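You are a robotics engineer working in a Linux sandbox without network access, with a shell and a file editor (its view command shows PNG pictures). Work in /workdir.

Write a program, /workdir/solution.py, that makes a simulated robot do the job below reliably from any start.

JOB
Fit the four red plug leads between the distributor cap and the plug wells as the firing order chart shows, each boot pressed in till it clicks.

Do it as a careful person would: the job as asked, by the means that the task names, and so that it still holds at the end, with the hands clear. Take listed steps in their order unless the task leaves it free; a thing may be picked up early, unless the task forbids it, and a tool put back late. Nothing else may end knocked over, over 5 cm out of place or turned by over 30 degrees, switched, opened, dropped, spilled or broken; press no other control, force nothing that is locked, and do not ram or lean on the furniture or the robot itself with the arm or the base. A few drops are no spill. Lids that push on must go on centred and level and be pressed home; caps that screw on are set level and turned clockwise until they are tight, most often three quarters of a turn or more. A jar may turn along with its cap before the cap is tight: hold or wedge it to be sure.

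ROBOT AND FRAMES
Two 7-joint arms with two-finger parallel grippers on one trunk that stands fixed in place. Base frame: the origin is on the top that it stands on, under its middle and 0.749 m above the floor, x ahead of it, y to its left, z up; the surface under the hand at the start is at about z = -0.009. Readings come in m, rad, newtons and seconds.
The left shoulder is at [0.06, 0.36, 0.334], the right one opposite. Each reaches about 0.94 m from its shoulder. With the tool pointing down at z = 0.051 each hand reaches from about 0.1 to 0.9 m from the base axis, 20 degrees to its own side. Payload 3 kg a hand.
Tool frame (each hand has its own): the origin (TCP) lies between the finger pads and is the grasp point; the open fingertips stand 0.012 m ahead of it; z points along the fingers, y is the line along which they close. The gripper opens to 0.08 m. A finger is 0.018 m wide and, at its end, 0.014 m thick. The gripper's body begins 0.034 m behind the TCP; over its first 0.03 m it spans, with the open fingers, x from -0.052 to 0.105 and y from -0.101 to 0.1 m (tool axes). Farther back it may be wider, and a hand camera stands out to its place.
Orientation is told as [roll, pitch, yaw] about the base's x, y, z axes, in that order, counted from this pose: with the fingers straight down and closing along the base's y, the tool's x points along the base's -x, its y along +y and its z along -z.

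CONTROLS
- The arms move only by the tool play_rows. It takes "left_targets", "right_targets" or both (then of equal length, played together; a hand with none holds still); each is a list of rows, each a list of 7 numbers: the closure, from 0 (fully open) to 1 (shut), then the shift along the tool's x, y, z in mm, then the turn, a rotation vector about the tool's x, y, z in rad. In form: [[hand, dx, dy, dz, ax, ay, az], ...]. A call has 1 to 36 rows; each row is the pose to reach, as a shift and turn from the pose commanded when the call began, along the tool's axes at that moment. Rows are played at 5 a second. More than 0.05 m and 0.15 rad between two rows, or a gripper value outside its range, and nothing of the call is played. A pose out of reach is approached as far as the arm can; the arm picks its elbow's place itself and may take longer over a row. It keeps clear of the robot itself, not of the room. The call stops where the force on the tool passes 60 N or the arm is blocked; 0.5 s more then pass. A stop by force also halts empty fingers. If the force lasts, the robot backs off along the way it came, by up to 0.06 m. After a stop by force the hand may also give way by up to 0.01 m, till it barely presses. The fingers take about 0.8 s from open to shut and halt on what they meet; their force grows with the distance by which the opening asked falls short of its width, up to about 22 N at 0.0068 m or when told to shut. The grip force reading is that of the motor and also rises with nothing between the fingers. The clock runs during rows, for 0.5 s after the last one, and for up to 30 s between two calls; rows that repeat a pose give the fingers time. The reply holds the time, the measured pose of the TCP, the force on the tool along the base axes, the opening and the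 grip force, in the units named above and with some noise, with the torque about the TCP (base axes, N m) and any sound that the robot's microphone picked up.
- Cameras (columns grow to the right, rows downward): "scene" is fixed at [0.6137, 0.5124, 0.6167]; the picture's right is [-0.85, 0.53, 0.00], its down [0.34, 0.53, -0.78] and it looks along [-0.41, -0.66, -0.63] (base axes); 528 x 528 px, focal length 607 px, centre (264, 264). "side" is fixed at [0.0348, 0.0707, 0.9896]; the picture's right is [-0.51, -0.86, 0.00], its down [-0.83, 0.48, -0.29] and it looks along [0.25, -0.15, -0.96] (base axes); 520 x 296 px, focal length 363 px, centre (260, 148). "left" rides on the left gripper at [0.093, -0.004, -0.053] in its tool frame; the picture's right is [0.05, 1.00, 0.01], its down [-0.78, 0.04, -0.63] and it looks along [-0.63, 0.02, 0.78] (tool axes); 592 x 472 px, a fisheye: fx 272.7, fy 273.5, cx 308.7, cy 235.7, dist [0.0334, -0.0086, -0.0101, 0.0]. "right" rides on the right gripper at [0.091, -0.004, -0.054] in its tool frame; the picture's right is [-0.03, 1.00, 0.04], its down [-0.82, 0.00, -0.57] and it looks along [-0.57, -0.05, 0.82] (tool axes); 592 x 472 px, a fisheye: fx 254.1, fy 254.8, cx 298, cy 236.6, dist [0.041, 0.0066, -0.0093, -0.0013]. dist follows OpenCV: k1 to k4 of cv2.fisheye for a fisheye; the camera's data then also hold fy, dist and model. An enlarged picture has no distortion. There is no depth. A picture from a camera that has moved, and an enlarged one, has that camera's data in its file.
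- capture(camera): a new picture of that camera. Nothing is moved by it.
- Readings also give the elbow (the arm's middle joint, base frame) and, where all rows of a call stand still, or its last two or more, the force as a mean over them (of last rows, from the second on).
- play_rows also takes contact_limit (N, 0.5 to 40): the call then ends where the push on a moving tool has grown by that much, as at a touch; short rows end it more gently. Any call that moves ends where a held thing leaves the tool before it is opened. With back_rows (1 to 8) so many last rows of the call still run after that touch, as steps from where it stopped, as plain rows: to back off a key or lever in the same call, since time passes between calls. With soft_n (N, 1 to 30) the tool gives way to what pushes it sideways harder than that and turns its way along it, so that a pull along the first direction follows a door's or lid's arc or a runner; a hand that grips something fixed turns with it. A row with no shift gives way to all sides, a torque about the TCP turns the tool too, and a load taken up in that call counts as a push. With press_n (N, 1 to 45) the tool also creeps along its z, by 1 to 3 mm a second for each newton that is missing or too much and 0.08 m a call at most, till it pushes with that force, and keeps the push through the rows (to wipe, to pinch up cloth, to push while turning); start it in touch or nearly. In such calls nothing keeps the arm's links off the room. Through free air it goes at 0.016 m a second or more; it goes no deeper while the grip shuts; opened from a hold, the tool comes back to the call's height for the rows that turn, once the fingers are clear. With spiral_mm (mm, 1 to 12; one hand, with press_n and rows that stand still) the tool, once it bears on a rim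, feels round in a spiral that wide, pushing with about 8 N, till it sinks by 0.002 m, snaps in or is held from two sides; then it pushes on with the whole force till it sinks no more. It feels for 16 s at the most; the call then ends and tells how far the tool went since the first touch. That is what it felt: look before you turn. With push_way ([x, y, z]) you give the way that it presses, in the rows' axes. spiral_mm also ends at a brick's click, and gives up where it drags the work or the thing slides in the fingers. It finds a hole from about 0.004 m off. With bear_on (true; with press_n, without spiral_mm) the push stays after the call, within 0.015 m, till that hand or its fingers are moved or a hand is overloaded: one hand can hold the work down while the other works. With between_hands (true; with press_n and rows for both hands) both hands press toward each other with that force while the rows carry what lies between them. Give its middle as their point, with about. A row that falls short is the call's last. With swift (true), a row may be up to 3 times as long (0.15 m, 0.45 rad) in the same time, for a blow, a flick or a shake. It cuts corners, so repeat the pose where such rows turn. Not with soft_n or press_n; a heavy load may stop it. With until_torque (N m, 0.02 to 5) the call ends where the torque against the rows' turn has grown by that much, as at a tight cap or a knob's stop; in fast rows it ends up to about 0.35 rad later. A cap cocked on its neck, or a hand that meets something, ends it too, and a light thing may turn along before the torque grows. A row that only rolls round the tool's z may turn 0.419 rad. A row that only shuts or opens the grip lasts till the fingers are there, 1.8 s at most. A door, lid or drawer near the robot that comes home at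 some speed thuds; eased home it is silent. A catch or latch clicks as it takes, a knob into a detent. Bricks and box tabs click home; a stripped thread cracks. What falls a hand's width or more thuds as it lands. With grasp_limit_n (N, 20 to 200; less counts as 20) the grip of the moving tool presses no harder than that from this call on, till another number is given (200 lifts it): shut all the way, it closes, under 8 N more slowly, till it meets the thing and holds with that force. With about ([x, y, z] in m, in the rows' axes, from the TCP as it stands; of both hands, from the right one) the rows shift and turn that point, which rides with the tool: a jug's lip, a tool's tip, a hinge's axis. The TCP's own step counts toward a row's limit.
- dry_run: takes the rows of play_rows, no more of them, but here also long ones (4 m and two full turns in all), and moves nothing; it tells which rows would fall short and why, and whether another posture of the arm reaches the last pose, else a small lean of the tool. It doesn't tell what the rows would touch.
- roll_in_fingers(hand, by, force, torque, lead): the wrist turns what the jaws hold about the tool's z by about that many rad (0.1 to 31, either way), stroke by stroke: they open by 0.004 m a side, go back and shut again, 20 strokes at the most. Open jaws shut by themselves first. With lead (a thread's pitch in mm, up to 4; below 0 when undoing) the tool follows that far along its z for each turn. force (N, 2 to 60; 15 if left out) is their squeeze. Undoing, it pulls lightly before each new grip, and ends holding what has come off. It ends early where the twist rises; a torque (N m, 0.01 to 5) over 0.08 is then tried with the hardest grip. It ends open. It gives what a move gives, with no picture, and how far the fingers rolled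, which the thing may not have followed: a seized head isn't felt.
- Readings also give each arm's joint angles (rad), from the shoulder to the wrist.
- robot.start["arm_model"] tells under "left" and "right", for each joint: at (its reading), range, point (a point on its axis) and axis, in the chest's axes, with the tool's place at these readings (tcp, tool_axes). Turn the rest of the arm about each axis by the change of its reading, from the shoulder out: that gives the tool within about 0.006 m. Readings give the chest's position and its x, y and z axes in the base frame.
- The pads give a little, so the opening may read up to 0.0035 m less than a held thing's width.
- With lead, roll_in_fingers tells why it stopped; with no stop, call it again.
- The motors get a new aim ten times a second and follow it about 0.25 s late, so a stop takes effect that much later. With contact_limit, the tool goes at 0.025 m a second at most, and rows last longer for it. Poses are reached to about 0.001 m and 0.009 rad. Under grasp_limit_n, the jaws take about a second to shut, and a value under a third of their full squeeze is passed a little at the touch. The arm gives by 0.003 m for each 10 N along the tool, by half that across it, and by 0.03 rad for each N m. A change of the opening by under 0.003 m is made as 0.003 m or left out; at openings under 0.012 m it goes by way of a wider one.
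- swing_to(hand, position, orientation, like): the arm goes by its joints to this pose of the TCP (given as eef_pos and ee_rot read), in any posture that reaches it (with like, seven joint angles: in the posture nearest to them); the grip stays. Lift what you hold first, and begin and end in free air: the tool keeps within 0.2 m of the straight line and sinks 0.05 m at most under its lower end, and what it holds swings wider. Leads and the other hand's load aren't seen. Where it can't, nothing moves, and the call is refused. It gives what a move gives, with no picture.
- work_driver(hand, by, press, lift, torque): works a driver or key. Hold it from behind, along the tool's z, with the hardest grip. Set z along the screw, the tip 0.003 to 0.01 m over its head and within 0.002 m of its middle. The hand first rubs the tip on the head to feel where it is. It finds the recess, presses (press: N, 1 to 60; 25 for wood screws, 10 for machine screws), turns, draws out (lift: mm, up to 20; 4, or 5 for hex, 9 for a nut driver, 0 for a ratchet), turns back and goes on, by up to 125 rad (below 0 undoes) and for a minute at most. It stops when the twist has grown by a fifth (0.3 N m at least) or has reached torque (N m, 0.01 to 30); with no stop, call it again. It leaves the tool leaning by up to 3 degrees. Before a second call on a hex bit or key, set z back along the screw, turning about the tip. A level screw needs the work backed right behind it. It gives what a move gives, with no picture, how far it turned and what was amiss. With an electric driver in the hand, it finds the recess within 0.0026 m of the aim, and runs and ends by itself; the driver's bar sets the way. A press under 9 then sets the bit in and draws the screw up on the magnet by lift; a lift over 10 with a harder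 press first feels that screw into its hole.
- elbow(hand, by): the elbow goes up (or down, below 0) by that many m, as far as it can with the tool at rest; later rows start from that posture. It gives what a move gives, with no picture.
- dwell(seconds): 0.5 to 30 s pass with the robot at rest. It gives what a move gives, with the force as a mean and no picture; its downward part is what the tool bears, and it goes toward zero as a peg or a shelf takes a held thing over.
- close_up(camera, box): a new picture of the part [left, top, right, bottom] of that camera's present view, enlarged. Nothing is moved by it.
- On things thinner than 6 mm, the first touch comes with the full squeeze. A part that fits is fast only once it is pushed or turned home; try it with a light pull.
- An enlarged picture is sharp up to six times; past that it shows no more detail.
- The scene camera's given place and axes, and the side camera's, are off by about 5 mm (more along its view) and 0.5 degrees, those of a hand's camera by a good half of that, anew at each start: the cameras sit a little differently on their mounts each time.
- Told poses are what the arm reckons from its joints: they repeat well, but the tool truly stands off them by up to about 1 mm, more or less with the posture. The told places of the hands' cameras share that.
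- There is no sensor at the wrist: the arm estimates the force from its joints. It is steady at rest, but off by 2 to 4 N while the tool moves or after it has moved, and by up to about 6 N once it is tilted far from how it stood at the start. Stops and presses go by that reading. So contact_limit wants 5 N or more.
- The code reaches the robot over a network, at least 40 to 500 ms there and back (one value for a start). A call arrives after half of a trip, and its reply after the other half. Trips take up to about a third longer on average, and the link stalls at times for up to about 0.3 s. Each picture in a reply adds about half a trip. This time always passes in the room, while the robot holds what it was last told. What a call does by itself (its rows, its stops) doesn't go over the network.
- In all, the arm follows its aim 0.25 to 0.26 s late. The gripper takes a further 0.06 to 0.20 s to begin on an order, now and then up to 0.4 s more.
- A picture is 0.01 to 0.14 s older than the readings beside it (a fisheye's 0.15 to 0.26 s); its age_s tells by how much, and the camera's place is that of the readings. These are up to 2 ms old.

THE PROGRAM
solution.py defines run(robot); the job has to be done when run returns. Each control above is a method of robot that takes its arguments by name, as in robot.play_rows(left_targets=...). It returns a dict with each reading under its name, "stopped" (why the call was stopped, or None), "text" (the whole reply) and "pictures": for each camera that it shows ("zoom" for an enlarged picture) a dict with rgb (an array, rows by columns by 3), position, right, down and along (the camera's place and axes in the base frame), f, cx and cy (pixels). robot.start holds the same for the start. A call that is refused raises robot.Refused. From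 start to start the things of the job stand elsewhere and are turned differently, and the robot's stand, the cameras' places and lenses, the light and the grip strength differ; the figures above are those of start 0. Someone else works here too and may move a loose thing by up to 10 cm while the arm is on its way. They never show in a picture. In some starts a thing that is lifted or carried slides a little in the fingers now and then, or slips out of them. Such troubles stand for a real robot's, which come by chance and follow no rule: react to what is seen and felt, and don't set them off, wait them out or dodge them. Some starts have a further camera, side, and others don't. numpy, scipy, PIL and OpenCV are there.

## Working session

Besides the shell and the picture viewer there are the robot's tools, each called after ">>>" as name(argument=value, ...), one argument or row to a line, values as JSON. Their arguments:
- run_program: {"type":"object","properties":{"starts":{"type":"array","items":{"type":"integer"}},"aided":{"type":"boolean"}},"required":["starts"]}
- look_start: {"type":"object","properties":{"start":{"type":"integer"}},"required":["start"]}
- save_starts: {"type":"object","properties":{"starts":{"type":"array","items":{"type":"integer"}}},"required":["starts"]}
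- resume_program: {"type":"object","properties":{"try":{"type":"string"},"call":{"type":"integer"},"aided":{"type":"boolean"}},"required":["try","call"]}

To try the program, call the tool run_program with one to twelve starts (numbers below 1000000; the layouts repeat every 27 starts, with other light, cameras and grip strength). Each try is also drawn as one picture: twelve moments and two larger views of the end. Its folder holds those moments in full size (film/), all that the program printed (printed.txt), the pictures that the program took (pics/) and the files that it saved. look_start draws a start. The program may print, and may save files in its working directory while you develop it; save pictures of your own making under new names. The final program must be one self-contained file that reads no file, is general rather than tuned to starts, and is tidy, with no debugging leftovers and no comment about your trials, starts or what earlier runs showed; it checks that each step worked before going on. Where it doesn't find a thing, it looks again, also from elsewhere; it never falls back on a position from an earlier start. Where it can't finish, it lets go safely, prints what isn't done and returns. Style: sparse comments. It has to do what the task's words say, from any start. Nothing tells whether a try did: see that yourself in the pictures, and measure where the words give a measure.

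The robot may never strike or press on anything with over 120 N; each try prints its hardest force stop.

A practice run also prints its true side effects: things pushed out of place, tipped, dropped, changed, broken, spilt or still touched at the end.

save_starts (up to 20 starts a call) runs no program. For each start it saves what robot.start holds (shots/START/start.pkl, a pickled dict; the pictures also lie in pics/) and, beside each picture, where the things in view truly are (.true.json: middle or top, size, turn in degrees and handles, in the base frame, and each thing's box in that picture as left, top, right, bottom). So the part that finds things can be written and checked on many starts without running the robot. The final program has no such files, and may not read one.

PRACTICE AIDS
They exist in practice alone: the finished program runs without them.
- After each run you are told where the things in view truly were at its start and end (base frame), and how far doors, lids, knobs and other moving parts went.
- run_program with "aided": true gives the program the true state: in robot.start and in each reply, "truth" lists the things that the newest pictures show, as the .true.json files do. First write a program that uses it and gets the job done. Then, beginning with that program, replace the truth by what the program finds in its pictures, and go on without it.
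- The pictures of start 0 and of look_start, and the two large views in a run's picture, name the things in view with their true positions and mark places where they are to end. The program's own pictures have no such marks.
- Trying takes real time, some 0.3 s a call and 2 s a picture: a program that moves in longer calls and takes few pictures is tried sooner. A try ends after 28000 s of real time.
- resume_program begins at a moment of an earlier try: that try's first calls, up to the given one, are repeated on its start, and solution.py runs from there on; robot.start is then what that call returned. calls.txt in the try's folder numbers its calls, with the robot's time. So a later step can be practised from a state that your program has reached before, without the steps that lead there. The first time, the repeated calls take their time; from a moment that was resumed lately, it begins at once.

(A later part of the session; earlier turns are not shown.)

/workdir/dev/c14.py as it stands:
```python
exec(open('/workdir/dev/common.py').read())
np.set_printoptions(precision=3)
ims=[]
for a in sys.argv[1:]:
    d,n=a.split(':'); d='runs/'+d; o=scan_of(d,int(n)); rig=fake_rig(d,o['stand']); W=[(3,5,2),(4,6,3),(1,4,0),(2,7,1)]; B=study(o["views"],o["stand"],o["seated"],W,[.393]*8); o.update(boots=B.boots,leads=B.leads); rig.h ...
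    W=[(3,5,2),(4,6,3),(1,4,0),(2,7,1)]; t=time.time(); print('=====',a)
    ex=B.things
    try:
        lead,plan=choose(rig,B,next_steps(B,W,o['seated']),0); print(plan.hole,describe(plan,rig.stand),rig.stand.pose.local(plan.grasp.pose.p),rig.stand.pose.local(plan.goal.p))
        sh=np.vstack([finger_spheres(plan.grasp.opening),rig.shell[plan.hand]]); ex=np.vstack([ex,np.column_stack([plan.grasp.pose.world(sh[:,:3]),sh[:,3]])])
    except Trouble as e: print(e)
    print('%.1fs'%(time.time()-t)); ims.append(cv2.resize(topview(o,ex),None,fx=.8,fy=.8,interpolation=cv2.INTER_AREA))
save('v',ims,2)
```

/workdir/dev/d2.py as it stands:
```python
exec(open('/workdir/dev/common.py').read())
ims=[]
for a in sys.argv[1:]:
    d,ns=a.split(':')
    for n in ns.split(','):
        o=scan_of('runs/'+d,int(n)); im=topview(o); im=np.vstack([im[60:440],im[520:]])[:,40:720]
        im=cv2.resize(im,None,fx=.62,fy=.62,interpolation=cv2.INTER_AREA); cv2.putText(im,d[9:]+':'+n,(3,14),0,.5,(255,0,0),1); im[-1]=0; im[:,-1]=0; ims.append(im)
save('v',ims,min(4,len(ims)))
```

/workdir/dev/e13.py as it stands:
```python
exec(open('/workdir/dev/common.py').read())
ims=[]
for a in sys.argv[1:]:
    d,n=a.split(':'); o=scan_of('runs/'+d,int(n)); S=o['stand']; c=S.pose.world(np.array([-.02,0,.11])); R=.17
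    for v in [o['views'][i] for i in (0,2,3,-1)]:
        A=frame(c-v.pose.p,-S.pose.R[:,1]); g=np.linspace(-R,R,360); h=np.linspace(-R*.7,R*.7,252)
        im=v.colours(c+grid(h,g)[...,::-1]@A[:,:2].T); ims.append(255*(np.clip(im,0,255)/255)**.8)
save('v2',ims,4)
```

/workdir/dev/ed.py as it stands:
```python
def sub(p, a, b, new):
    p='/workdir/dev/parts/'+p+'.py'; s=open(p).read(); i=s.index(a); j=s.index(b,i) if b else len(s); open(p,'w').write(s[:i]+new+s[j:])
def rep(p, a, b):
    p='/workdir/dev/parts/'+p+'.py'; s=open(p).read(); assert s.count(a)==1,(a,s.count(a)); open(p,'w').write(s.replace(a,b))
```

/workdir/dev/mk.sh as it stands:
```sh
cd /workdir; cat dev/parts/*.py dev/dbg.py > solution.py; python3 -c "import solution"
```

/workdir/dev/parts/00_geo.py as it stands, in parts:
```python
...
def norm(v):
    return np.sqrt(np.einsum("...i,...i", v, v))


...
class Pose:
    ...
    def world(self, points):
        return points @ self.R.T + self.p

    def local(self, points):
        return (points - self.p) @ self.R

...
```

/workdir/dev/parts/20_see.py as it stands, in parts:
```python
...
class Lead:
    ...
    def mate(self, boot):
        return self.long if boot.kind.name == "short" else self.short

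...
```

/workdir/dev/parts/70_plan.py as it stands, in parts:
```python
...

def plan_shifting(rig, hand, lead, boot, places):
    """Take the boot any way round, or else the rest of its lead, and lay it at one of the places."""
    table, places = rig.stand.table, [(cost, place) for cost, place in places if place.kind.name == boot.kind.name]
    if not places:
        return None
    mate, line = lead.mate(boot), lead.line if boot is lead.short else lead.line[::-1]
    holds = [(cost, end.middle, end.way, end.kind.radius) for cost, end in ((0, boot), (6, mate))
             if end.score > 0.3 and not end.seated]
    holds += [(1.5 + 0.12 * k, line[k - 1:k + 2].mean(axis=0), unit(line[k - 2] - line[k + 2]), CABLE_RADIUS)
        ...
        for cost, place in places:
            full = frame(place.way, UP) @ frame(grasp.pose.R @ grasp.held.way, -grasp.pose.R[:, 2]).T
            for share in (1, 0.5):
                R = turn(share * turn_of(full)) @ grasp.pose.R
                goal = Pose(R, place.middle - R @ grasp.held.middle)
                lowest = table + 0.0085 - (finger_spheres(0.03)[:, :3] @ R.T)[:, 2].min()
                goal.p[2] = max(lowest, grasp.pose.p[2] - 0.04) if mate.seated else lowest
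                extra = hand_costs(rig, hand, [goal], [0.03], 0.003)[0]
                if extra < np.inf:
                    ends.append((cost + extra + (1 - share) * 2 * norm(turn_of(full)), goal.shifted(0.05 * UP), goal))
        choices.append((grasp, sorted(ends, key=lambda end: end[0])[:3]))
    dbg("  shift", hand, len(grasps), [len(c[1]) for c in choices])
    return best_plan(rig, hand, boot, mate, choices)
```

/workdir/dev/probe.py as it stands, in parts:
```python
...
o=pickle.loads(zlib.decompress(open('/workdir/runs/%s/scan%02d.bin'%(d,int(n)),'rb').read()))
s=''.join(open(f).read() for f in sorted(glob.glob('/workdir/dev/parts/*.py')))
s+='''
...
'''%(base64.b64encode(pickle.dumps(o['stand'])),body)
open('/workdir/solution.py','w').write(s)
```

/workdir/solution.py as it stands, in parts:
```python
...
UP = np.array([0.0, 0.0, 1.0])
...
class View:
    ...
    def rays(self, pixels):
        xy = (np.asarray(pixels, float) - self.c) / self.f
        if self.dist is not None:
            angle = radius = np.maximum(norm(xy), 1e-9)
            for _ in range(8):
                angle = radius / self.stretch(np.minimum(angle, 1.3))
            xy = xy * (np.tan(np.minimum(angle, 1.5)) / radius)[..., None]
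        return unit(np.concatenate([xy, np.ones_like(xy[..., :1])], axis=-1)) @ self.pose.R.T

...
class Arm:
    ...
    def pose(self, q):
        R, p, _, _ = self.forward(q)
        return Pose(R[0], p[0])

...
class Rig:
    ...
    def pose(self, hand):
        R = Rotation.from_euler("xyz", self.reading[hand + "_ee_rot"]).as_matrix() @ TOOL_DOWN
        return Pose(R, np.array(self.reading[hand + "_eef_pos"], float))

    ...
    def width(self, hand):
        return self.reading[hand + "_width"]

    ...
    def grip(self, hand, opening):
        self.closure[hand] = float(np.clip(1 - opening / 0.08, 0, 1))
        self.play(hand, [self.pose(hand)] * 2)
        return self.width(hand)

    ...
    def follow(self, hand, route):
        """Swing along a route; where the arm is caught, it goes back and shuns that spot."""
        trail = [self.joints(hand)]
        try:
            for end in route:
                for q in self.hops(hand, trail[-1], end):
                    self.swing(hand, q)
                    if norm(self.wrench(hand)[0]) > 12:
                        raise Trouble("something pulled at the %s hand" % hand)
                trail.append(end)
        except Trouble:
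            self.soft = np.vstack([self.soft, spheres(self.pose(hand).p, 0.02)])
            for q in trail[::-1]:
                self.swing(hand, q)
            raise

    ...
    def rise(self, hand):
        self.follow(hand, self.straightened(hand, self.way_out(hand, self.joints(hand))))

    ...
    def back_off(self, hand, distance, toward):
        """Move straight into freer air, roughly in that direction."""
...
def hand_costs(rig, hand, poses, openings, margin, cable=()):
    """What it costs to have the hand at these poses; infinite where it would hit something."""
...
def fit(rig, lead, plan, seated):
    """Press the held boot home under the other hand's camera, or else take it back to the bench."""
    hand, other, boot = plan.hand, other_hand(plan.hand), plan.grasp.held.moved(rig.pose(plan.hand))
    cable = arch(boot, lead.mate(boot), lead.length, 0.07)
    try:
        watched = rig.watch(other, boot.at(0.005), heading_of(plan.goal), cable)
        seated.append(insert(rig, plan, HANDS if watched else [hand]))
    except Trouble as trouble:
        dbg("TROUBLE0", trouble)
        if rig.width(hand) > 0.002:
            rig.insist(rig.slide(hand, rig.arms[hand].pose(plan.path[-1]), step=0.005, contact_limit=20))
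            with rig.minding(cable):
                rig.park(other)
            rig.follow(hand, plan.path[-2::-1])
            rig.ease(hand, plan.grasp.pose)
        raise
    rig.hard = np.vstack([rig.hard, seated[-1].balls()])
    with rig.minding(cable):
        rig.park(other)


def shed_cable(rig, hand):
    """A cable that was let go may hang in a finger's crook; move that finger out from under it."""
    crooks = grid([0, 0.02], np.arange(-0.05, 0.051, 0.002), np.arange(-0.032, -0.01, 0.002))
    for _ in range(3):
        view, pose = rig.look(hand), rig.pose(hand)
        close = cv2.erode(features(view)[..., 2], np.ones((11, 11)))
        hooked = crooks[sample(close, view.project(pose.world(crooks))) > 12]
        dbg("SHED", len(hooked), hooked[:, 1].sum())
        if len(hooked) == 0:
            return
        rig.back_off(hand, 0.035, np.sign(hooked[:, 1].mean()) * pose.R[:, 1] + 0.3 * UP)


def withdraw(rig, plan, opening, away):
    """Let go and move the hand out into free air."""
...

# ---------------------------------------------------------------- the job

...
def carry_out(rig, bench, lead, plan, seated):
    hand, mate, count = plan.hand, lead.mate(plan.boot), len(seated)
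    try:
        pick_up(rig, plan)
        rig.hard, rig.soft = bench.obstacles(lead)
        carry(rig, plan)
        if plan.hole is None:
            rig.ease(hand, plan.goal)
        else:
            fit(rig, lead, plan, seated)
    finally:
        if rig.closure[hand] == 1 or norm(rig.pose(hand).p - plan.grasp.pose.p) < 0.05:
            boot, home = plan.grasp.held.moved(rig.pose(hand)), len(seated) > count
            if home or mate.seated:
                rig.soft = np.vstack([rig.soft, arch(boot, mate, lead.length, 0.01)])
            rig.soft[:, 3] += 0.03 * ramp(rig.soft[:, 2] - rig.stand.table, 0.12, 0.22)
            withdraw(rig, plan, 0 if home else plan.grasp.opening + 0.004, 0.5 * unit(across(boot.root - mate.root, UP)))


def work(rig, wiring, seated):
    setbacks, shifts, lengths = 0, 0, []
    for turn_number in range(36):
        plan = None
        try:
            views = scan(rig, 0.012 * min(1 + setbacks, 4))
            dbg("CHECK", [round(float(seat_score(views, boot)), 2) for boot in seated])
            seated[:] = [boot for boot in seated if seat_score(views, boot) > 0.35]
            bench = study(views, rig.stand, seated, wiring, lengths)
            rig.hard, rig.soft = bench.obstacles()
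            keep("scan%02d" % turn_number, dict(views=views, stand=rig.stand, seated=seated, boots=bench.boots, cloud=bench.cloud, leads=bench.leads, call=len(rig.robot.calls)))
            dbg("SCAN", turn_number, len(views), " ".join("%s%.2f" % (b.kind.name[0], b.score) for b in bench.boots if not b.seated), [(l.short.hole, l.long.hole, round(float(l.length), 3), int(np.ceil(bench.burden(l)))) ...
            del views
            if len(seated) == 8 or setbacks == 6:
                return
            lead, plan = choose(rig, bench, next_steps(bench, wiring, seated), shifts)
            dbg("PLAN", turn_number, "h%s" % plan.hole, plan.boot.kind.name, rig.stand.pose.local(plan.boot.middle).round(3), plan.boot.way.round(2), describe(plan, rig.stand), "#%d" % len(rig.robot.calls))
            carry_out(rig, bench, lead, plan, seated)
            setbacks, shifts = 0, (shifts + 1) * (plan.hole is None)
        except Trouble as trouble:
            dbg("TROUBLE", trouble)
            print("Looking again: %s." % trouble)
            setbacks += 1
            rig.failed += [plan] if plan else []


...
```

>>> resume_program(
  try="026_start20",
  call=138,
  aided=true,
)

```text
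start 20: the program ran to its end; ended at 280 s after 9 calls; force stops 0; side effects: none; picture: runs/032_start20/film.png
truly, at the start (base frame, m): plug lead middle [0.176, 0.002, -0.002]; short lead boot middle [0.195, 0.221, 0.001], turned -5.0 degrees; long lead boot middle [0.154, -0.232, 0.003], turned -5.0 degrees; plug lead middle [0.254, 0.117, -0.002]; short lead boot middle [0.262, 0.337, 0.001], turned -2.0 degrees; long lead boot middle [0.245, -0.118, 0.003], turned -2.0 degrees; plug lead middle [0.265, -0.062, -0.002]; short lead boot middle [0.276, 0.158, 0.001], turned -3.0 degrees; long lead boot middle [0.254, -0.297, 0.003], turned -3.0 degrees; plug lead middle [0.336, -0.072, -0.002]; short lead boot middle [0.351, 0.148, 0.001], turned -4.0 degrees; long lead boot middle [0.32, -0.306, 0.003], turned -4.0 degrees; firing order chart middle [0.606, -0.092, 0.122], turned -97.0 degrees; shimmed tappet middle [0.448, -0.405, 0.006], turned -115.0 degrees; shimmed tappet middle [0.381, -0.368, 0.006], turned -66.0 degrees
truly, at the end (base frame, m): plug lead middle [0.309, 0.122, 0.104]; short lead boot middle [0.454, 0.138, 0.093], turned 13.0 degrees; long lead boot middle [0.193, 0.042, 0.004], turned 12.0 degrees; plug lead middle [0.254, 0.115, -0.002]; short lead boot middle [0.262, 0.336, 0.001], turned -2.0 degrees; long lead boot middle [0.245, -0.119, 0.003], turned -1.0 degrees; plug lead middle [0.267, -0.062, -0.002]; short lead boot middle [0.276, 0.158, 0.001], turned -3.0 degrees; long lead boot middle [0.254, -0.296, 0.003], turned -5.0 degrees; plug lead middle [0.336, -0.072, -0.002]; short lead boot middle [0.351, 0.148, 0.001], turned -4.0 degrees; long lead boot middle [0.32, -0.306, 0.003], turned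 -4.0 degrees; firing order chart middle [0.606, -0.092, 0.122], turned -97.0 degrees; camshaft middle [0.362, -0.492, 0.03], turned 177.0 degrees
SHED 18 -0.5859999999999999
SHED 17 -0.5119999999999998
SHED 11 -0.3479999999999998
```

```bash
cd /workdir && tail -12 runs/032_start20/calls.txt | cut -c1-200; python3 - <<'E'
import cv2,glob,numpy as np
fs=sorted(glob.glob('runs/032_start20/pics/*left.png'))[-3:]; print(fs)
cv2.imwrite('dev/v.png',np.hstack([cv2.resize(cv2.imread(f),None,fx=.7,fy=.7,interpolation=cv2.INTER_AREA) for f in fs]))
E
```

```text
136 263.3 s play_rows
137 264.9 s play_rows
138 268.4 s play_rows
139 268.7 s capture
140 269.1 s capture
141 269.6 s capture
142 272.2 s play_rows
143 272.5 s capture
144 275.1 s play_rows
145 275.4 s capture
146 277.9 s play_rows
147 280.2 s swing_to
['runs/032_start20/pics/170_left.png', 'runs/032_start20/pics/172_left.png', 'runs/032_start20/pics/174_left.png']
```

View /workdir/dev/v.png

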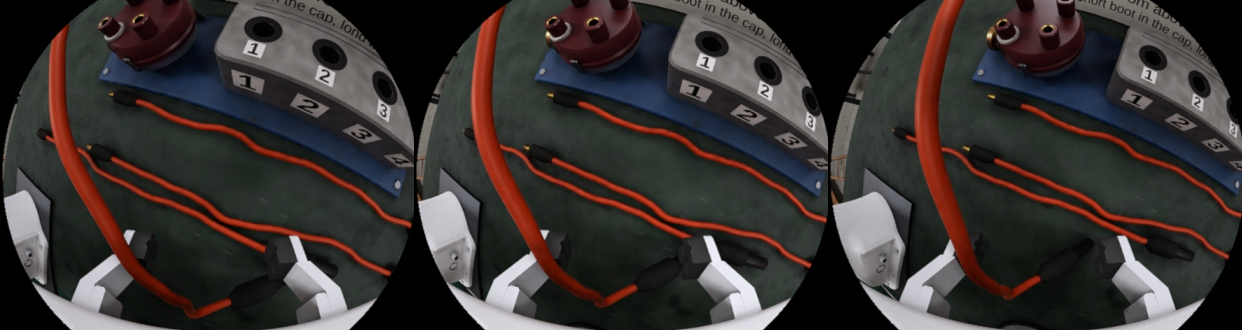

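```bash
cd /workdir && python3 - <<'E'
exec(open('dev/ed.py').read())
sub('80_act','def shed_cable(','# ---------------------------------------------------------------- the job','''def withdraw(rig, hand, opening, away):
    """Let go and move the hand out into free air."""
    rig.grip(hand, max(opening, rig.width(hand) + 0.009))
    backward = -rig.pose(hand).R[:, 2]
    rig.back_off(hand, 0.035, backward)
    if hand_costs(rig, hand, [rig.pose(hand)], [0.06], 0)[0] < 0.5 + hand_costs(rig, hand, [rig.pose(hand)], [opening], 0)[0]:
        rig.grip(hand, 0.06)
    rig.back_off(hand, 0.06, backward + 0.5 * UP + away)
    rig.rise(hand)


''')
rep('80_act','withdraw(rig, plan, 0 if home','withdraw(rig, hand, 0 if home')
rep('80_act','''    if hand_costs(rig, hand, [rig.pose(hand)], [0.06], 0)[0] < 0.5 + hand_costs(rig, hand, [rig.pose(hand)], [opening], 0)[0]:
''','''    narrow, wide = hand_costs(rig, hand, [rig.pose(hand)] * 2, [rig.width(hand), 0.06], 0)
    if wide < narrow + 0.5:
''')
E
cat > dev/clean.py <<'E'
import glob,re
s=''.join(open(f).read() for f in sorted(glob.glob('/workdir/dev/parts/*.py')))
out=[l for l in s.split('\n') if not re.match(r'\s*(dbg\(|keep\(|A = frame\()',l)]
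s='\n'.join(out).replace('for turn_number in range','for _ in range').replace('''    except Trouble as trouble:
        if rig.width''','''    except Trouble:
        if rig.width''')
open('/workdir/solution.py','w').write(s)
compile(s,'s','exec'); print(len(out),'lines')
E
rm -rf runs/027_* runs/028_* runs/029_* runs/030_* runs/031_* runs/032_* runs/014_*; sh dev/mk.sh; python3 -c "compile(open('solution.py').read(),'s','exec')"; df -h /workdir | tail -1
```

```text
/dev/vda        252G   11G   71G  14% /
```

>>> run_program(
  starts=[81,73,65,20,162,137],
  aided=true,
)

```text
start 81: the program ran to its end; ended at 1577 s after 834 calls; force stops 0; side effects: none; picture: runs/033_start81/film.png
truly, at the start (base frame, m): plug lead middle [0.203, -0.009, -0.004]; short lead boot middle [0.225, 0.207, -0.001], turned -6.0 degrees; long lead boot middle [0.178, -0.238, 0.001], turned -6.0 degrees; plug lead middle [0.219, -0.115, -0.004]; short lead boot middle [0.254, 0.1, -0.001], turned -9.0 degrees; long lead boot middle [0.181, -0.342, 0.001], turned -9.0 degrees; plug lead middle [0.27, -0.185, 0.0]; short lead boot middle [0.29, 0.03, -0.001], turned 172.0 degrees; long lead boot middle [0.292, -0.41, 0.001], turned 15.0 degrees; plug lead middle [0.3, -0.025, 0.001]; short lead boot middle [0.378, 0.176, -0.001], turned 154.0 degrees; long lead boot middle [0.273, -0.25, 0.002], turned 2.0 degrees; firing order chart middle [0.591, -0.137, 0.121], turned -103.0 degrees; shimmed tappet middle [0.419, -0.525, 0.004], turned -53.0 degrees; shimmed tappet middle [0.305, -0.536, 0.004], turned -110.0 degrees; camshaft middle [0.295, -0.616, 0.034], turned 171.0 degrees
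truly, at the end (base frame, m): plug lead middle [0.409, -0.172, 0.177]; short lead boot middle [0.438, -0.057, 0.08], turned 7.0 degrees; long lead boot middle [0.38, -0.279, 0.056], turned 91.0 degrees; plug lead middle [0.399, -0.111, 0.183]; short lead boot middle [0.397, -0.049, 0.08], turned 38.0 degrees; long lead boot middle [0.396, -0.184, 0.056], turned 117.0 degrees; plug lead middle [0.408, -0.106, 0.085]; short lead boot middle [0.403, -0.008, 0.08], turned -149.0 degrees; long lead boot middle [0.404, -0.137, 0.057], turned 175.0 degrees; plug lead middle [0.422, -0.131, 0.178]; short lead boot middle [0.445, -0.015, 0.08], turned -42.0 degrees; long lead boot middle [0.388, -0.232, 0.056], turned 148.0 degrees; camshaft middle [0.295, -0.616, 0.034], turned 171.0 degrees; shimmed tappet middle [0.305, -0.536, 0.004], turned -110.0 degrees; shimmed tappet middle [0.419, -0.525, 0.004], turned -53.0 degrees
Looking again: a move was stopped (left hand): the held thing left the tool.
Looking again: something pulled at the left hand.
Looking again: the lead was lost while lifting it.
All four leads are fitted.

start 73: the program ran to its end; ended at 1037 s after 555 calls; force stops 0; side effects: none; picture: runs/033_start73/film.png
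truly, at the start (base frame, m): plug lead middle [0.197, 0.094, -0.004]; short lead boot middle [0.203, 0.311, -0.002], turned -2.0 degrees; long lead boot middle [0.189, -0.137, 0.001], turned -2.0 degrees; plug lead middle [0.252, 0.034, -0.004]; short lead boot middle [0.257, 0.252, -0.002], turned -1.0 degrees; long lead boot middle [0.247, -0.196, 0.001], turned -1.0 degrees; plug lead middle [0.296, 0.055, -0.004]; short lead boot middle [0.296, 0.273, -0.002], turned 0.0 degrees; long lead boot middle [0.295, -0.175, 0.001], turned 0.0 degrees; plug lead middle [0.346, -0.003, -0.004]; short lead boot middle [0.346, 0.215, -0.002], turned 0.0 degrees; long lead boot middle [0.345, -0.233, 0.001], turned 0.0 degrees; firing order chart middle [0.655, 0.05, 0.12], turned -87.0 degrees; shimmed tappet middle [0.51, -0.324, 0.004], turned -78.0 degrees
truly, at the end (base frame, m): plug lead middle [0.424, 0.119, 0.187]; short lead boot middle [0.411, 0.187, 0.08], turned 52.0 degrees; long lead boot middle [0.431, 0.058, 0.057], turned 74.0 degrees; plug lead middle [0.45, 0.07, 0.177]; short lead boot middle [0.453, 0.186, 0.081], turned -34.0 degrees; long lead boot middle [0.431, -0.039, 0.057], turned 168.0 degrees; plug lead middle [0.443, 0.023, 0.177]; short lead boot middle [0.453, 0.144, 0.08], turned 17.0 degrees; long lead boot middle [0.431, -0.087, 0.057], turned 180.0 degrees; plug lead middle [0.416, 0.077, 0.187]; short lead boot middle [0.411, 0.144, 0.08], turned 146.0 degrees; long lead boot middle [0.431, 0.009, 0.057], turned -3.0 degrees; camshaft middle [0.399, -0.432, 0.029], turned 180.0 degrees
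All four leads are fitted.

start 65: the program ran to its end; ended at 1054 s after 568 calls; force stops 0; side effects: none; picture: runs/033_start65/film.png
truly, at the start (base frame, m): plug lead middle [0.187, 0.059, 0.001]; short lead boot middle [0.258, 0.264, 0.0], turned -17.0 degrees; long lead boot middle [0.083, -0.146, 0.002], turned 152.0 degrees; plug lead middle [0.169, -0.046, -0.002]; short lead boot middle [0.171, 0.172, 0.0], turned -3.0 degrees; long lead boot middle [0.171, -0.276, 0.002], turned 0.0 degrees; plug lead middle [0.241, -0.07, -0.002]; short lead boot middle [0.259, 0.147, 0.0], turned -5.0 degrees; long lead boot middle [0.221, -0.3, 0.002], turned -5.0 degrees; plug lead middle [0.29, -0.018, -0.002]; short lead boot middle [0.305, 0.2, 0.0], turned -4.0 degrees; long lead boot middle [0.272, -0.248, 0.002], turned -4.0 degrees; firing order chart middle [0.587, -0.027, 0.119], turned -101.0 degrees; shimmed tappet middle [0.424, -0.483, 0.005], turned -138.0 degrees; camshaft middle [0.307, -0.548, 0.035], turned 173.0 degrees; shimmed tappet middle [0.265, -0.47, 0.005], turned -127.0 degrees
truly, at the end (base frame, m): plug lead middle [0.391, -0.001, 0.19]; short lead boot middle [0.386, 0.067, 0.082], turned -142.0 degrees; long lead boot middle [0.392, -0.064, 0.059], turned -67.0 degrees; plug lead middle [0.399, -0.097, 0.178]; short lead boot middle [0.423, 0.019, 0.082], turned 17.0 degrees; long lead boot middle [0.375, -0.21, 0.059], turned 100.0 degrees; plug lead middle [0.379, -0.047, 0.189]; short lead boot middle [0.381, 0.025, 0.082], turned 6.0 degrees; long lead boot middle [0.386, -0.112, 0.059], turned 53.0 degrees; plug lead middle [0.411, -0.056, 0.182]; short lead boot middle [0.428, 0.061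, 0.083], turned -54.0 degrees; long lead boot middle [0.381, -0.161, 0.059], turned -180.0 degrees; camshaft middle [0.307, -0.548, 0.035], turned 173.0 degrees
Looking again: the lead was lost while lifting it.
All four leads are fitted.

start 20: the program ran to its end; ended at 1200 s after 610 calls; force stops 0; side effects: none; picture: runs/033_start20/film.png
truly, at the start (base frame, m): plug lead middle [0.176, 0.002, -0.002]; short lead boot middle [0.195, 0.221, 0.001], turned -5.0 degrees; long lead boot middle [0.154, -0.232, 0.003], turned -5.0 degrees; plug lead middle [0.254, 0.117, -0.002]; short lead boot middle [0.262, 0.337, 0.001], turned -2.0 degrees; long lead boot middle [0.245, -0.118, 0.003], turned -2.0 degrees; plug lead middle [0.265, -0.062, -0.002]; short lead boot middle [0.276, 0.158, 0.001], turned -3.0 degrees; long lead boot middle [0.254, -0.297, 0.003], turned -3.0 degrees; plug lead middle [0.336, -0.072, -0.002]; short lead boot middle [0.351, 0.148, 0.001], turned -4.0 degrees; long lead boot middle [0.32, -0.306, 0.003], turned -4.0 degrees; firing order chart middle [0.606, -0.092, 0.122], turned -97.0 degrees; shimmed tappet middle [0.448, -0.405, 0.006], turned -115.0 degrees; shimmed tappet middle [0.381, -0.368, 0.006], turned -66.0 degrees
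truly, at the end (base frame, m): plug lead middle [0.433, -0.042, 0.186]; short lead boot middle [0.451, 0.091, 0.092], turned 14.0 degrees; long lead boot middle [0.412, -0.167, 0.066], turned 93.0 degrees; plug lead middle [0.442, 0.008, 0.186]; short lead boot middle [0.454, 0.138, 0.093], turned -37.0 degrees; long lead boot middle [0.416, -0.113, 0.066], turned 137.0 degrees; plug lead middle [0.419, 0.059, 0.201]; short lead boot middle [0.407, 0.141, 0.093], turned -50.0 degrees; long lead boot middle [0.422, -0.004, 0.066], turned -173.0 degrees; plug lead middle [0.413, 0.013, 0.2]; short lead boot middle [0.404, 0.094, 0.092], turned 47.0 degrees; long lead boot middle [0.419, -0.058, 0.066], turned 68.0 degrees; camshaft middle [0.362, -0.492, 0.03], turned 177.0 degrees
All four leads are fitted.

start 162: the program ran to its end; ended at 1608 s after 736 calls; force stops 0; side effects: none; picture: runs/033_start162/film.png
truly, at the start (base frame, m): plug lead middle [0.203, -0.009, -0.004]; short lead boot middle [0.225, 0.207, -0.001], turned -6.0 degrees; long lead boot middle [0.178, -0.238, 0.001], turned -6.0 degrees; plug lead middle [0.219, -0.115, -0.004]; short lead boot middle [0.254, 0.1, -0.001], turned -9.0 degrees; long lead boot middle [0.182, -0.342, 0.001], turned -9.0 degrees; plug lead middle [0.276, -0.188, 0.0]; short lead boot middle [0.293, 0.027, -0.001], turned 172.0 degrees; long lead boot middle [0.298, -0.414, 0.001], turned 14.0 degrees; plug lead middle [0.302, -0.028, 0.003]; short lead boot middle [0.365, 0.179, -0.001], turned 162.0 degrees; long lead boot middle [0.282, -0.254, 0.002], turned 3.0 degrees; firing order chart middle [0.591, -0.137, 0.121], turned -103.0 degrees; shimmed tappet middle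 [0.42, -0.525, 0.004], turned -53.0 degrees; shimmed tappet middle [0.306, -0.536, 0.004], turned -110.0 degrees; camshaft middle [0.295, -0.616, 0.034], turned 171.0 degrees
truly, at the end (base frame, m): plug lead middle [0.408, -0.172, 0.176]; short lead boot middle [0.438, -0.056, 0.08], turned 9.0 degrees; long lead boot middle [0.38, -0.279, 0.056], turned 48.0 degrees; plug lead middle [0.422, -0.128, 0.176]; short lead boot middle [0.445, -0.015, 0.079], turned -2.0 degrees; long lead boot middle [0.388, -0.232, 0.056], turned 88.0 degrees; plug lead middle [0.394, -0.114, 0.185]; short lead boot middle [0.397, -0.049, 0.08], turned -86.0 degrees; long lead boot middle [0.396, -0.184, 0.056], turned -136.0 degrees; plug lead middle [0.407, -0.077, 0.188]; short lead boot middle [0.404, -0.008, 0.08], turned -87.0 degrees; long lead boot middle [0.404, -0.137, 0.056], turned -139.0 degrees; camshaft middle [0.295, -0.616, 0.034], turned 171.0 degrees; shimmed tappet middle [0.306, -0.536, 0.004], turned -110.0 degrees; shimmed tappet middle [0.42, -0.525, 0.004], turned -53.0 degrees
All four leads are fitted.

start 137: the program ran to its end; ended at 1358 s after 719 calls; force stops 0; side effects: none; picture: runs/033_start137/film.png
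truly, at the start (base frame, m): plug lead middle [0.153, -0.122, -0.002]; short lead boot middle [0.096, 0.091, 0.001], turned 15.0 degrees; long lead boot middle [0.214, -0.351, 0.004], turned 15.0 degrees; plug lead middle [0.219, 0.065, 0.001]; short lead boot middle [0.203, 0.286, 0.001], turned 3.0 degrees; long lead boot middle [0.234, -0.171, 0.004], turned 1.0 degrees; plug lead middle [0.243, -0.033, -0.002]; short lead boot middle [0.134, 0.158, 0.001], turned 37.0 degrees; long lead boot middle [0.304, -0.258, 0.004], turned 7.0 degrees; plug lead middle [0.292, -0.031, -0.002]; short lead boot middle [0.235, 0.183, 0.001], turned 14.0 degrees; long lead boot middle [0.352, -0.259, 0.004], turned 15.0 degrees; firing order chart middle [0.591, 0.05, 0.124], turned -86.0 degrees; shimmed tappet middle [0.388, -0.406, 0.005], turned -48.0 degrees; shimmed tappet middle [0.448, -0.419, 0.005], turned -86.0 degrees; shimmed tappet middle [0.33, -0.396, 0.005], turned -25.0 degrees
truly, at the end (base frame, m): plug lead middle [0.376, -0.009, 0.205]; short lead boot middle [0.341, 0.071, 0.096], turned -74.0 degrees; long lead boot middle [0.4, -0.076, 0.069], turned -159.0 degrees; plug lead middle [0.403, -0.002, 0.188]; short lead boot middle [0.377, 0.129, 0.096], turned 47.0 degrees; long lead boot middle [0.414, -0.13, 0.069], turned 145.0 degrees; plug lead middle [0.41, -0.056, 0.188]; short lead boot middle [0.388, 0.081, 0.096], turned 57.0 degrees; long lead boot middle [0.427, -0.185, 0.07], turned -164.0 degrees; plug lead middle [0.366, 0.047, 0.205]; short lead boot middle [0.329, 0.118, 0.096], turned 63.0 degrees; long lead boot middle [0.387, -0.021, 0.069], turned -150.0 degrees; camshaft middle [0.473, -0.505, 0.035], turned -167.0 degrees
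Looking again: the fingers did not close on the lead.
All four leads are fitted.
```

```bash
cd /workdir && python3 dev/sum.py 033_start81 033_start65 033_start137 033_start162 | cut -c1-190 | head -70; for d in runs/033*; do awk -v d=$d '/^PLAN/{p=$2" "$3} /heard:.*thud/{print d, p, $1,$2,$3,$5,$6,$7,$12,$13}' $d/dbg.txt; done | head; python3 dev/e13.py 033_start81:$(ls runs/033_start81/scan*.bin | tail -1 | grep -o '[0-9]*.bin' | cut -c1-2)
```

```text
== 033_start81
0) llllssss -- -- -- -- | h5 s (-7,30,0) l c2.2 g0.2 sl50 ro0 sk0 az-12 #55 P27!
1) llllsss 5-* --* -- -- | h- s (-11,14,0) l c3.0 g0.8 sl110 ro0 sk0 az-94 #108
2) llllsss 5- -- -- -- | h2 l (-12,-16,2) l c2.8 g0.0 sl50 ro0 sk0 az-22 #150 P45!
3) lllsss 52 -- -- -- | h6 s (-23,30,0) l c2.4 g0.3 sl50 ro0 sk0 az-6 #211 P27!
4) lllss 52 6- --* -- | h- l (-18,-12,3) l c8.5 g2.5 sl81 ro-29 sk-4 az-26 #269
5) lllss 52 6- --* -- | h3 l (-26,-9,2) l c5.4 g1.3 sl50 ro-6 sk-15 az-12 #312 T:a move was stopped (left hand): the held
6) lllss 52 6- --* -- | h3 l (-22,-9,3) l c12.4 g1.3 sl50 ro-11 sk-15 az-12 #352 P45!
7) llss 52 63 -- -- | h4 s (-5,51,0) l c2.4 g0.3 sl50 ro0 sk0 az-17 #426 P27!
8) lls 52* 63 4- -- | h- l (-7,2,1) l c11.7 g6.1 sl41 ro25 sk-15 az127 #484 T:something pulled at the left hand
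9) lls 52* 63 4- -- | h- l (8,35,1) r c9.1 g5.5 sl109 ro17 sk-25 az-53 #525 T:the lead was lost while lifting it
10) lls 52* 63 4- -- | h- l (8,32,1) r c10.6 g6.6 sl111 ro-23 sk-32 az-41 #556
11) lls 52 63 4- -- | h0 l (-4,30,1) l c3.3 g0.8 sl50 ro-18 sk15 az-17 #596 P50!
12) ls 52 63 -- | h7 s (-18,20,0) r c7.1 g1.1 sl64 ro0 sk0 az28 #663 P45!
13) l 52 63 7- 40(0.379) | h- l (-14,-18,3) l c13.6 g4.1 sl80 ro-33 sk9 az-6 #723
14) l 52 63 7- | h1 l (-17,-11,3) l c7.3 g0.3 sl50 ro0 sk0 az0 #767 P45!
15)  52 63 71
cpu 460 rssMB 563
== 033_start65
0) llllssss -- -- -- -- | h5 s (-11,24,0) l c2.6 g0.3 sl50 ro0 sk0 az-6 #55 T:the lead was lost while lifting it
1) llllssss -- -- --* -- | h5 s (-11,25,0) r c4.5 g2.0 sl57 ro0 sk-15 az-70 #89 P21!
2) llllsss 5- -- --* -- | h2 l (-6,-16,3) l c3.4 g0.8 sl50 ro1 sk-15 az-17 #137 P14!
3) lllsss 52 -- -- -- | h6 s (-24,20,0) l c2.8 g0.3 sl50 ro0 sk0 az0 #196 P14!
4) lllss 52 6- --* --* | h3 l (-13,-16,3) l c4.9 g1.2 sl50 ro0 sk-15 az-6 #254 P21!
5) llss 52 63 -- -- | h4 s (-14,28,0) l c3.2 g0.7 sl50 ro0 sk0 az-70 #308 P21!
6) lls 52 63 4- -- | h0 l (-12,-15,3) l c3.8 g0.9 sl57 ro-31 sk0 az-17 #362 P14!
7) ls 52 63 40 -- | h7 s (-15,19,0) l c3.1 g0.3 sl50 ro0 sk0 az-12 #426 P14!
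8) l 52 63 40 7- | h1 l (-12,-20,3) l c8.3 g2.4 sl50 ro40 sk-28 az-12 #498 H1(.51,5mm,1°) H2(.54,5mm,0°) P27!
9)  52 63 40 71
cpu 215 rssMB 536
== 033_start137
0) llllssss -- -- --* -- | h5 s (-10,33,0) r c5.6 g1.3 sl50 ro0 sk15 az12 #55 ref P14!
1) llllsss 5- -- --* --* | h2 l (-10,-7,3) l c4.2 g0.9 sl50 ro9 sk-15 az-28 #117 P!
2) lllsss 52 -- -- -- | h6 s (-20,22,0) r c3.4 g1.2 sl64 ro0 sk0 az22 #169 P27!
3) lllss 52 6- -- --* | h3 l (-9,-17,4) r c5.0 g1.0 sl57 ro9 sk-15 az70 #226 P14!
4) llss 52 63 -- -- | h- s (-8,22,0) r c7.3 g2.1 sl90 ro0 sk25 az72 #277
5) llss 52 63 -- -- | h4 s (-7,29,0) r c4.5 g1.5 sl64 ro0 sk-15 az28 #317 P!
6) lls 52 63 4- -- | h0 l (-8,-13,4) r c5.6 g1.3 sl50 ro-28 sk-15 az12 #375 H1(.08,-6mm,6°) P!
7) ls 52 63 40 -- | h- s (-25,17,0) l c9.3 g4.8 sl73 ro0 sk-6 az86 #446
8) ls 52 63 40 -- | h7 s (-18,24,1) r c3.9 g1.5 sl64 ro-1 sk-15 az22 #496 P!
9) l 52 63 40 7- | h1 l (-16,-17,4) r c5.2 g1.9 sl50 ro40 sk-28 az0 #556 T:the fingers did not close on the lead
10) l 52 63 40 7- | h- l (-16,-17,4) l c6.4 g1.2 sl70 ro27 sk0 az-117 #594
11) l 52 63 40 7- | h1 l (-17,-21,3) r c8.4 g1.4 sl50 ro20 sk-15 az0 #643 ref ref ref ref ref ref P!
12)  52 63 40 71
cpu 283 rssMB 560
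== 033_start162
0) llllssss --* --* -- --(0.368) | h5 s (-18,20,0) l c2.2 g0.3 sl50 ro0 sk0 az-17 #55 P27!
1) llllsss 5- --* --* -- | h2 l (-12,-13,3) l c5.6 g1.0 sl50 ro0 sk-15 az-17 #110 P33!
2) lllsss 52 --* --* -- | h6 s (-23,30,0) l c2.5 g0.3 sl50 ro0 sk0 az-6 #168 P27!
3) lllss 52 6- --* --* | h- l (-19,-13,3) l c7.9 g2.4 sl85 ro-28 sk-3 az-17 #223
4) lllss 52 6- --* --* | h3 l (-25,-8,3) l c5.2 g1.4 sl50 ro-5 sk-15 az-12 #266 P39!
5) llss 52 63 --* --* | h4 s (-9,30,0) l c2.5 g0.3 sl50 ro0 sk0 az-12 #329 P27!
6) lls 52 63 4-* --* | h- s (-11,14,0) l c2.8 g0.6 sl110 ro0 sk0 az-95 #386
7) lls 52 63 4- -- | h0 l (-9,-17,3) l c3.8 g0.8 sl50 ro-2 sk-15 az-17 #429 P45!
8) ls 52 63 40 -- | h- l (-7,7,1) l c10.6 g3.8 sl87 ro0 sk1 az-89 #504
9) ls 52 63 40 -- | h7 s (-16,27,0) l c2.9 g0.2 sl50 ro0 sk0 az-12 #554 P27!
10) l 52 63 40 7- | h- l (-21,-15,3) l c9.9 g5.2 sl87 ro25 sk10 az-144 #621
11) l 52 63 40 7- | h1 l (-23,-8,2) l c3.3 g0.5 sl50 ro0 sk0 az-6 #666 P39!
12)  52 63 40 71
cpu 296 rssMB 537
runs/033_start81 8 hNone #508 swing_to left [0.2384, 0.0493, 0.4211] w 0.0243
```

View /workdir/dev/v2.png

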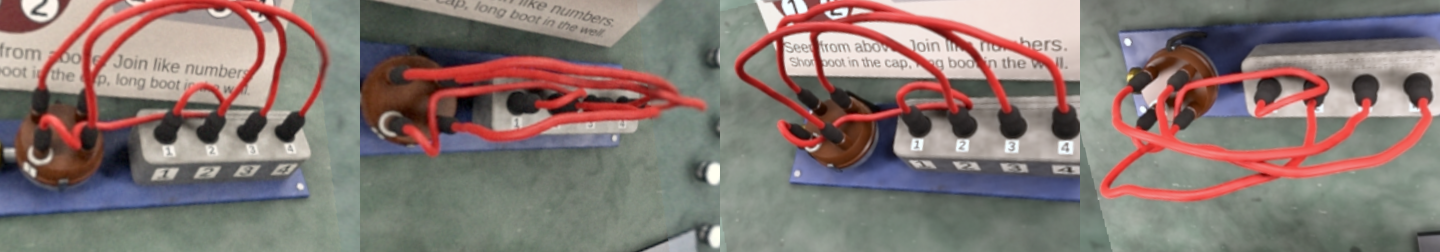

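```bash
cd /workdir && awk '/^PLAN 8 /,/^SCAN 9/' runs/033_start81/dbg.txt | grep -v -E 'close_up|capture' | sed 's/ q \[[^]]*\]//' | cut -c1-170 | head -28; awk '/^PLAN 5 /,/^TROUBLE/' runs/033_start81/dbg.txt | grep -v -E 'close_up|capture' | sed 's/ q \[[^]]*\]//' | cut -c1-200 | tail -9;  awk '/^PLAN 0 /,/^TROUBLE/' runs/033_start65/dbg.txt | grep -v -E 'close_up|capture' | sed 's/ q \[[^]]*\]//' | cut -c1-200 | tail -9; python3 dev/d2.py 033_start81:7,8,9,11
```

```text
PLAN 8 hNone long [-0.077  0.029  0.01 ] [-0.31 -0.95 -0.05] l c11.7 g6.1 sl41 ro25 sk-15 az127 #484
#485 swing_to right 900.2 [0.3298, -0.5803, 0.4399] F [0.1, 1.5, -1.3] w 0.0801 dq 0.01
#486 play_rows left 901.7 [0.5209, 0.0924, 0.3609] F [-0.1, 0.2, -0.5] w 0.0201 
#487 swing_to left 907.0 [0.4907, 0.0231, 0.2591] F [0.5, -1.0, 0.3] w 0.0201 dq 0.08
#488 swing_to left 908.1 [0.4758, 0.0126, 0.2085] F [-1.2, -1.8, 0.4] w 0.0201 dq 0.01
#489 swing_to left 909.0 [0.4659, 0.0119, 0.1844] F [0.9, -0.1, 1.2] w 0.0201 dq 0.03
#490 swing_to left 909.9 [0.4604, 0.012, 0.1741] F [0.0, -1.3, 1.5] w 0.0201 dq 0.04
#491 play_rows left 911.6 [0.478, 0.0111, 0.139] F [1.0, -0.6, 0.1] w 0.0201 
#492 play_rows left 914.2 [0.4855, 0.0097, 0.1204] F [-0.1, 0.0, 1.2] w 0.0201 
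#493 play_rows left 915.5 [0.4855, 0.0097, 0.1204] F [-0.3, -0.1, 1.2] w 0.0063 
WIDTH -0.0007000000000000001 0.007
#494 play_rows left 918.7 [0.461, 0.012, 0.1756] F [2.1, -1.5, -2.6] w 0.0063 
#495 swing_to left 920.2 [0.414, 0.0223, 0.1882] F [2.8, -0.3, 0.2] w 0.0063 dq 0.10
#496 swing_to left 921.6 [0.367, 0.0331, 0.1931] F [2.8, 0.1, -2.3] w 0.0061 dq 0.17
#497 swing_to left 922.9 [0.3305, 0.0422, 0.1856] F [36.1, -13.0, -27.0] w 0.0065 dq 0.24
#498 swing_to left 924.2 [0.3671, 0.0335, 0.1943] F [-0.9, 0.6, 1.8] w 0.0063 dq 0.18
#499 swing_to left 925.6 [0.4139, 0.0225, 0.1897] F [-0.4, 0.8, 3.4] w 0.0061 dq 0.12
#500 swing_to left 927.1 [0.4612, 0.0124, 0.1755] F [0.1, -1.2, 2.3] w 0.0063 dq 0.02
#501 play_rows left 931.4 [0.4861, 0.0102, 0.1206] F [1.1, -1.3, 1.4] w 0.0063 
#502 play_rows left 932.8 [0.4864, 0.0101, 0.1201] F [0.3, -1.4, -1.2] w 0.0243 
#503 play_rows left 935.0 [0.4767, 0.0406, 0.135] F [0.0, -2.8, 0.1] w 0.0243 
#504 play_rows left 938.3 [0.4734, 0.0794, 0.1789] F [-0.5, -2.4, -0.5] w 0.0245 
#505 swing_to left 939.3 [0.4744, 0.0812, 0.2054] F [-2.0, -2.0, -4.2] w 0.0247 dq 0.02
#506 swing_to left 940.2 [0.4728, 0.0855, 0.2311] F [0.0, -4.9, -4.8] w 0.025 dq 0.03
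#507 swing_to left 941.6 [0.4534, 0.1095, 0.3203] F [-0.1, -1.5, -0.7] w 0.0243 dq 0.01
TROUBLE something pulled at the left hand
#508 swing_to left 946.9 [0.2384, 0.0493, 0.4211] F [1.2, 0.6, 0.9] w 0.0243 dq 0.01 heard: thud
#511 swing_to left 949.1 [0.3975, 0.0495, 0.3803] F [-0.4, 1.8, 1.2] w 0.0243 dq 0.04
#327 play_rows left 609.7 [0.1362, -0.1806, 0.0235] F [0.6, 0.4, 1.3] w 0.0417 
#328 play_rows left 612.0 [0.1385, -0.1759, 0.0585] F [-0.8, 0.5, 0.1] w 0.0417 
#329 play_rows left 613.2 [0.1385, -0.1759, 0.0584] F [-0.5, 0.5, -0.3] w 0.0597 
#330 play_rows left 616.4 [0.1341, -0.1695, 0.1179] F [1.3, 1.1, 0.0] w 0.0597 
#331 swing_to left 617.8 [0.1414, -0.1703, 0.1443] F [0.8, 0.5, -1.0] w 0.0597 dq 0.03
#332 swing_to left 618.8 [0.1493, -0.1683, 0.1706] F [-0.9, 1.9, 1.1] w 0.0597 dq 0.05
#333 swing_to left 620.7 [0.1681, -0.1409, 0.2547] F [-0.1, -0.4, 0.4] w 0.0597 dq 0.00
#334 swing_to left 621.9 [0.2359, -0.1623, 0.316] F [0.0, 0.6, -1.3] w 0.0597 dq 0.04
TROUBLE a move was stopped (left hand): the held thing left the tool
WIDTH -0.001979019795258892 0.01587901979525889
HELD 1 0.25 tip [-2.1  0.6  0.5] tilt [-1.6  0.8]
#65 play_rows left 122.3 [0.3042, 0.192, 0.0659] F [-3.3, -1.7, -0.4] w 0.0  stopped in row 13 (left hand): the held thing left the tool; the commanded pose is now the measured one
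#66 play_rows left 123.8 [0.3042, 0.1919, 0.0659] F [-3.3, -1.8, -0.4] w 0.033 
#67 play_rows left 126.2 [0.3027, 0.1693, 0.0929] F [-1.3, -0.3, -0.5] w 0.033 
#68 play_rows left 127.6 [0.3027, 0.1693, 0.0928] F [-1.6, -0.1, -0.6] w 0.0598 
#69 play_rows left 131.0 [0.3016, 0.1636, 0.1529] F [-2.9, 0.2, 0.4] w 0.0598 
#70 swing_to left 133.0 [0.375, 0.1327, 0.3431] F [-3.8, 0.6, -3.5] w 0.0598 dq 0.04
TROUBLE the lead was lost while lifting it
```

View /workdir/dev/v.png

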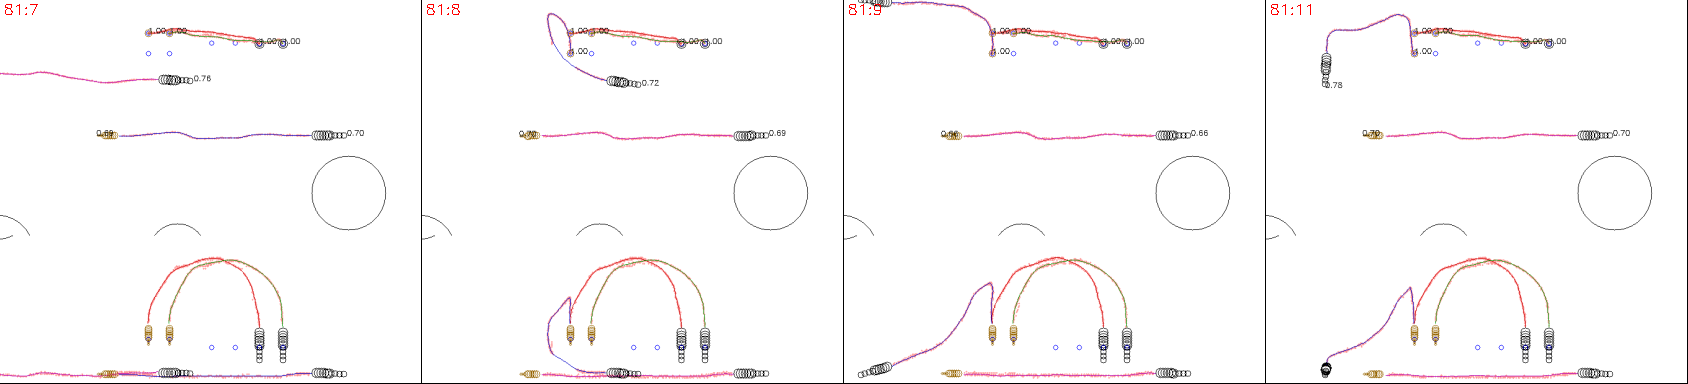

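```bash
cd /workdir && python3 - <<'E'
exec(open('dev/ed.py').read())
rep('70_plan','def plan_shifting(','''def slack(line, grasp, goal):
    """The cable to spare between the fingers and the seated end of a line, once the hand is at the goal."""
    k = norm(line[:-6] - grasp.pose.p).argmin()
    outlet = goal.world(grasp.pose.local(line[k + 5]))
    return norm(np.diff(line[k + 5:-2], axis=0)).sum() - norm(outlet - line[-3])


def plan_shifting(''')
rep('70_plan','''                if extra < np.inf:
''','''                if extra < np.inf and (not mate.seated or slack(line, grasp, goal) > 0.02):
''')
E
python3 dev/c14.py 033_start81:8 033_start81:9 033_start81:4 033_start81:13 033_start162:3 033_start162:10 033_start137:10 026_start81:9 2>&1 | grep -E '^(=====|None|[0-9] |no )' | head -30
sed -n '/^def robot_distance/,/^def /p' dev/parts/45_room.py; sed -n '/def body/,/^def /p' dev/parts/40_arm.py
```

```text
===== 033_start81:8
no way to take the next boot
===== 033_start81:9
None r c9.7 g5.3 sl129 ro24 sk0 az-53 [0.061 0.162 0.168] [-0.056  0.229  0.128]
===== 033_start81:4
None l c8.2 g2.4 sl87 ro-27 sk-4 az-14 [-0.166 -0.109  0.067] [-0.227 -0.07   0.027]
===== 033_start81:13
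None l c13.2 g4.4 sl71 ro-18 sk13 az-11 [-0.059 -0.045  0.18 ] [-0.119  0.053  0.14 ]
===== 033_start162:3
None l c8.1 g2.4 sl85 ro-28 sk-3 az-17 [-0.17  -0.11   0.064] [-0.227 -0.07   0.025]
===== 033_start162:10
None l c9.8 g5.2 sl87 ro25 sk10 az-144 [-0.154 -0.102  0.117] [-0.165 -0.029  0.077]
===== 033_start137:10
1 r c5.3 g1.7 sl50 ro40 sk-28 az-6 [-0.167 -0.174  0.048] [-0.002 -0.058  0.092]
===== 026_start81:9
None r c10.3 g5.7 sl64 ro-34 sk-39 az-144 [-0.064  0.079  0.031] [-0.16  -0.048  0.025]
def robot_distance(points, shoulders):
    """Distance to the trunk and to the arms' columns."""
    d = [box_distance(points, [-0.125, -0.04, -1], [0.083, 0.04, 0.116]),
         post_distance(points, [0, 0], 0.058, 0.07), post_distance(points, [0, 0], 0.035, 2)]
    for shoulder in shoulders:
        x, y, z = shoulder
        d += [post_distance(points, [x, y], 0.102, z), norm(points - shoulder) - 0.138,
              box_distance(points, [x - 0.16, y - 0.097, -1], [x + 0.078, y + 0.097, 0.06])]
    return np.min(d, axis=0)


def stand_distance(points, stand):
    def body(self, q, hand):
        """Centres and radii of spheres that cover the hand, then the wrist, then the rest of the arm."""
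        R, p, points, axes = self.forward(q)
        upper, elbow, wrist = (points[:, j] for j in (2, 3, 5))
        forearm = axes[:, 4] * np.sign(np.sum(axes[:, 4] * (wrist - elbow), axis=1))[:, None]
        side = self.inward * axes[:, 5]
        links = [(wrist, 0.058), (wrist + 0.075 * side, 0.056), ((wrist + p - 0.21 * R[:, :, 2]) / 2, 0.055),
                 (wrist + 0.085 * side - 0.07 * forearm, 0.045), (wrist + 0.07 * side - 0.13 * forearm, 0.045),
                 (wrist + 0.03 * side - 0.2 * forearm, 0.06), (wrist - 0.27 * forearm, 0.062),
                 (wrist - 0.33 * forearm, 0.062), (elbow + 0.05 * axes[:, 3], 0.068),
                 (elbow - 0.05 * axes[:, 3], 0.068), (upper, 0.065)]
        centres = np.concatenate([p[:, None] + hand[:, :3] @ R.transpose(0, 2, 1),
                                  np.stack([c for c, _ in links], axis=1)], axis=1)
        return centres, np.concatenate([hand[:, 3], [r for _, r in links]])
```

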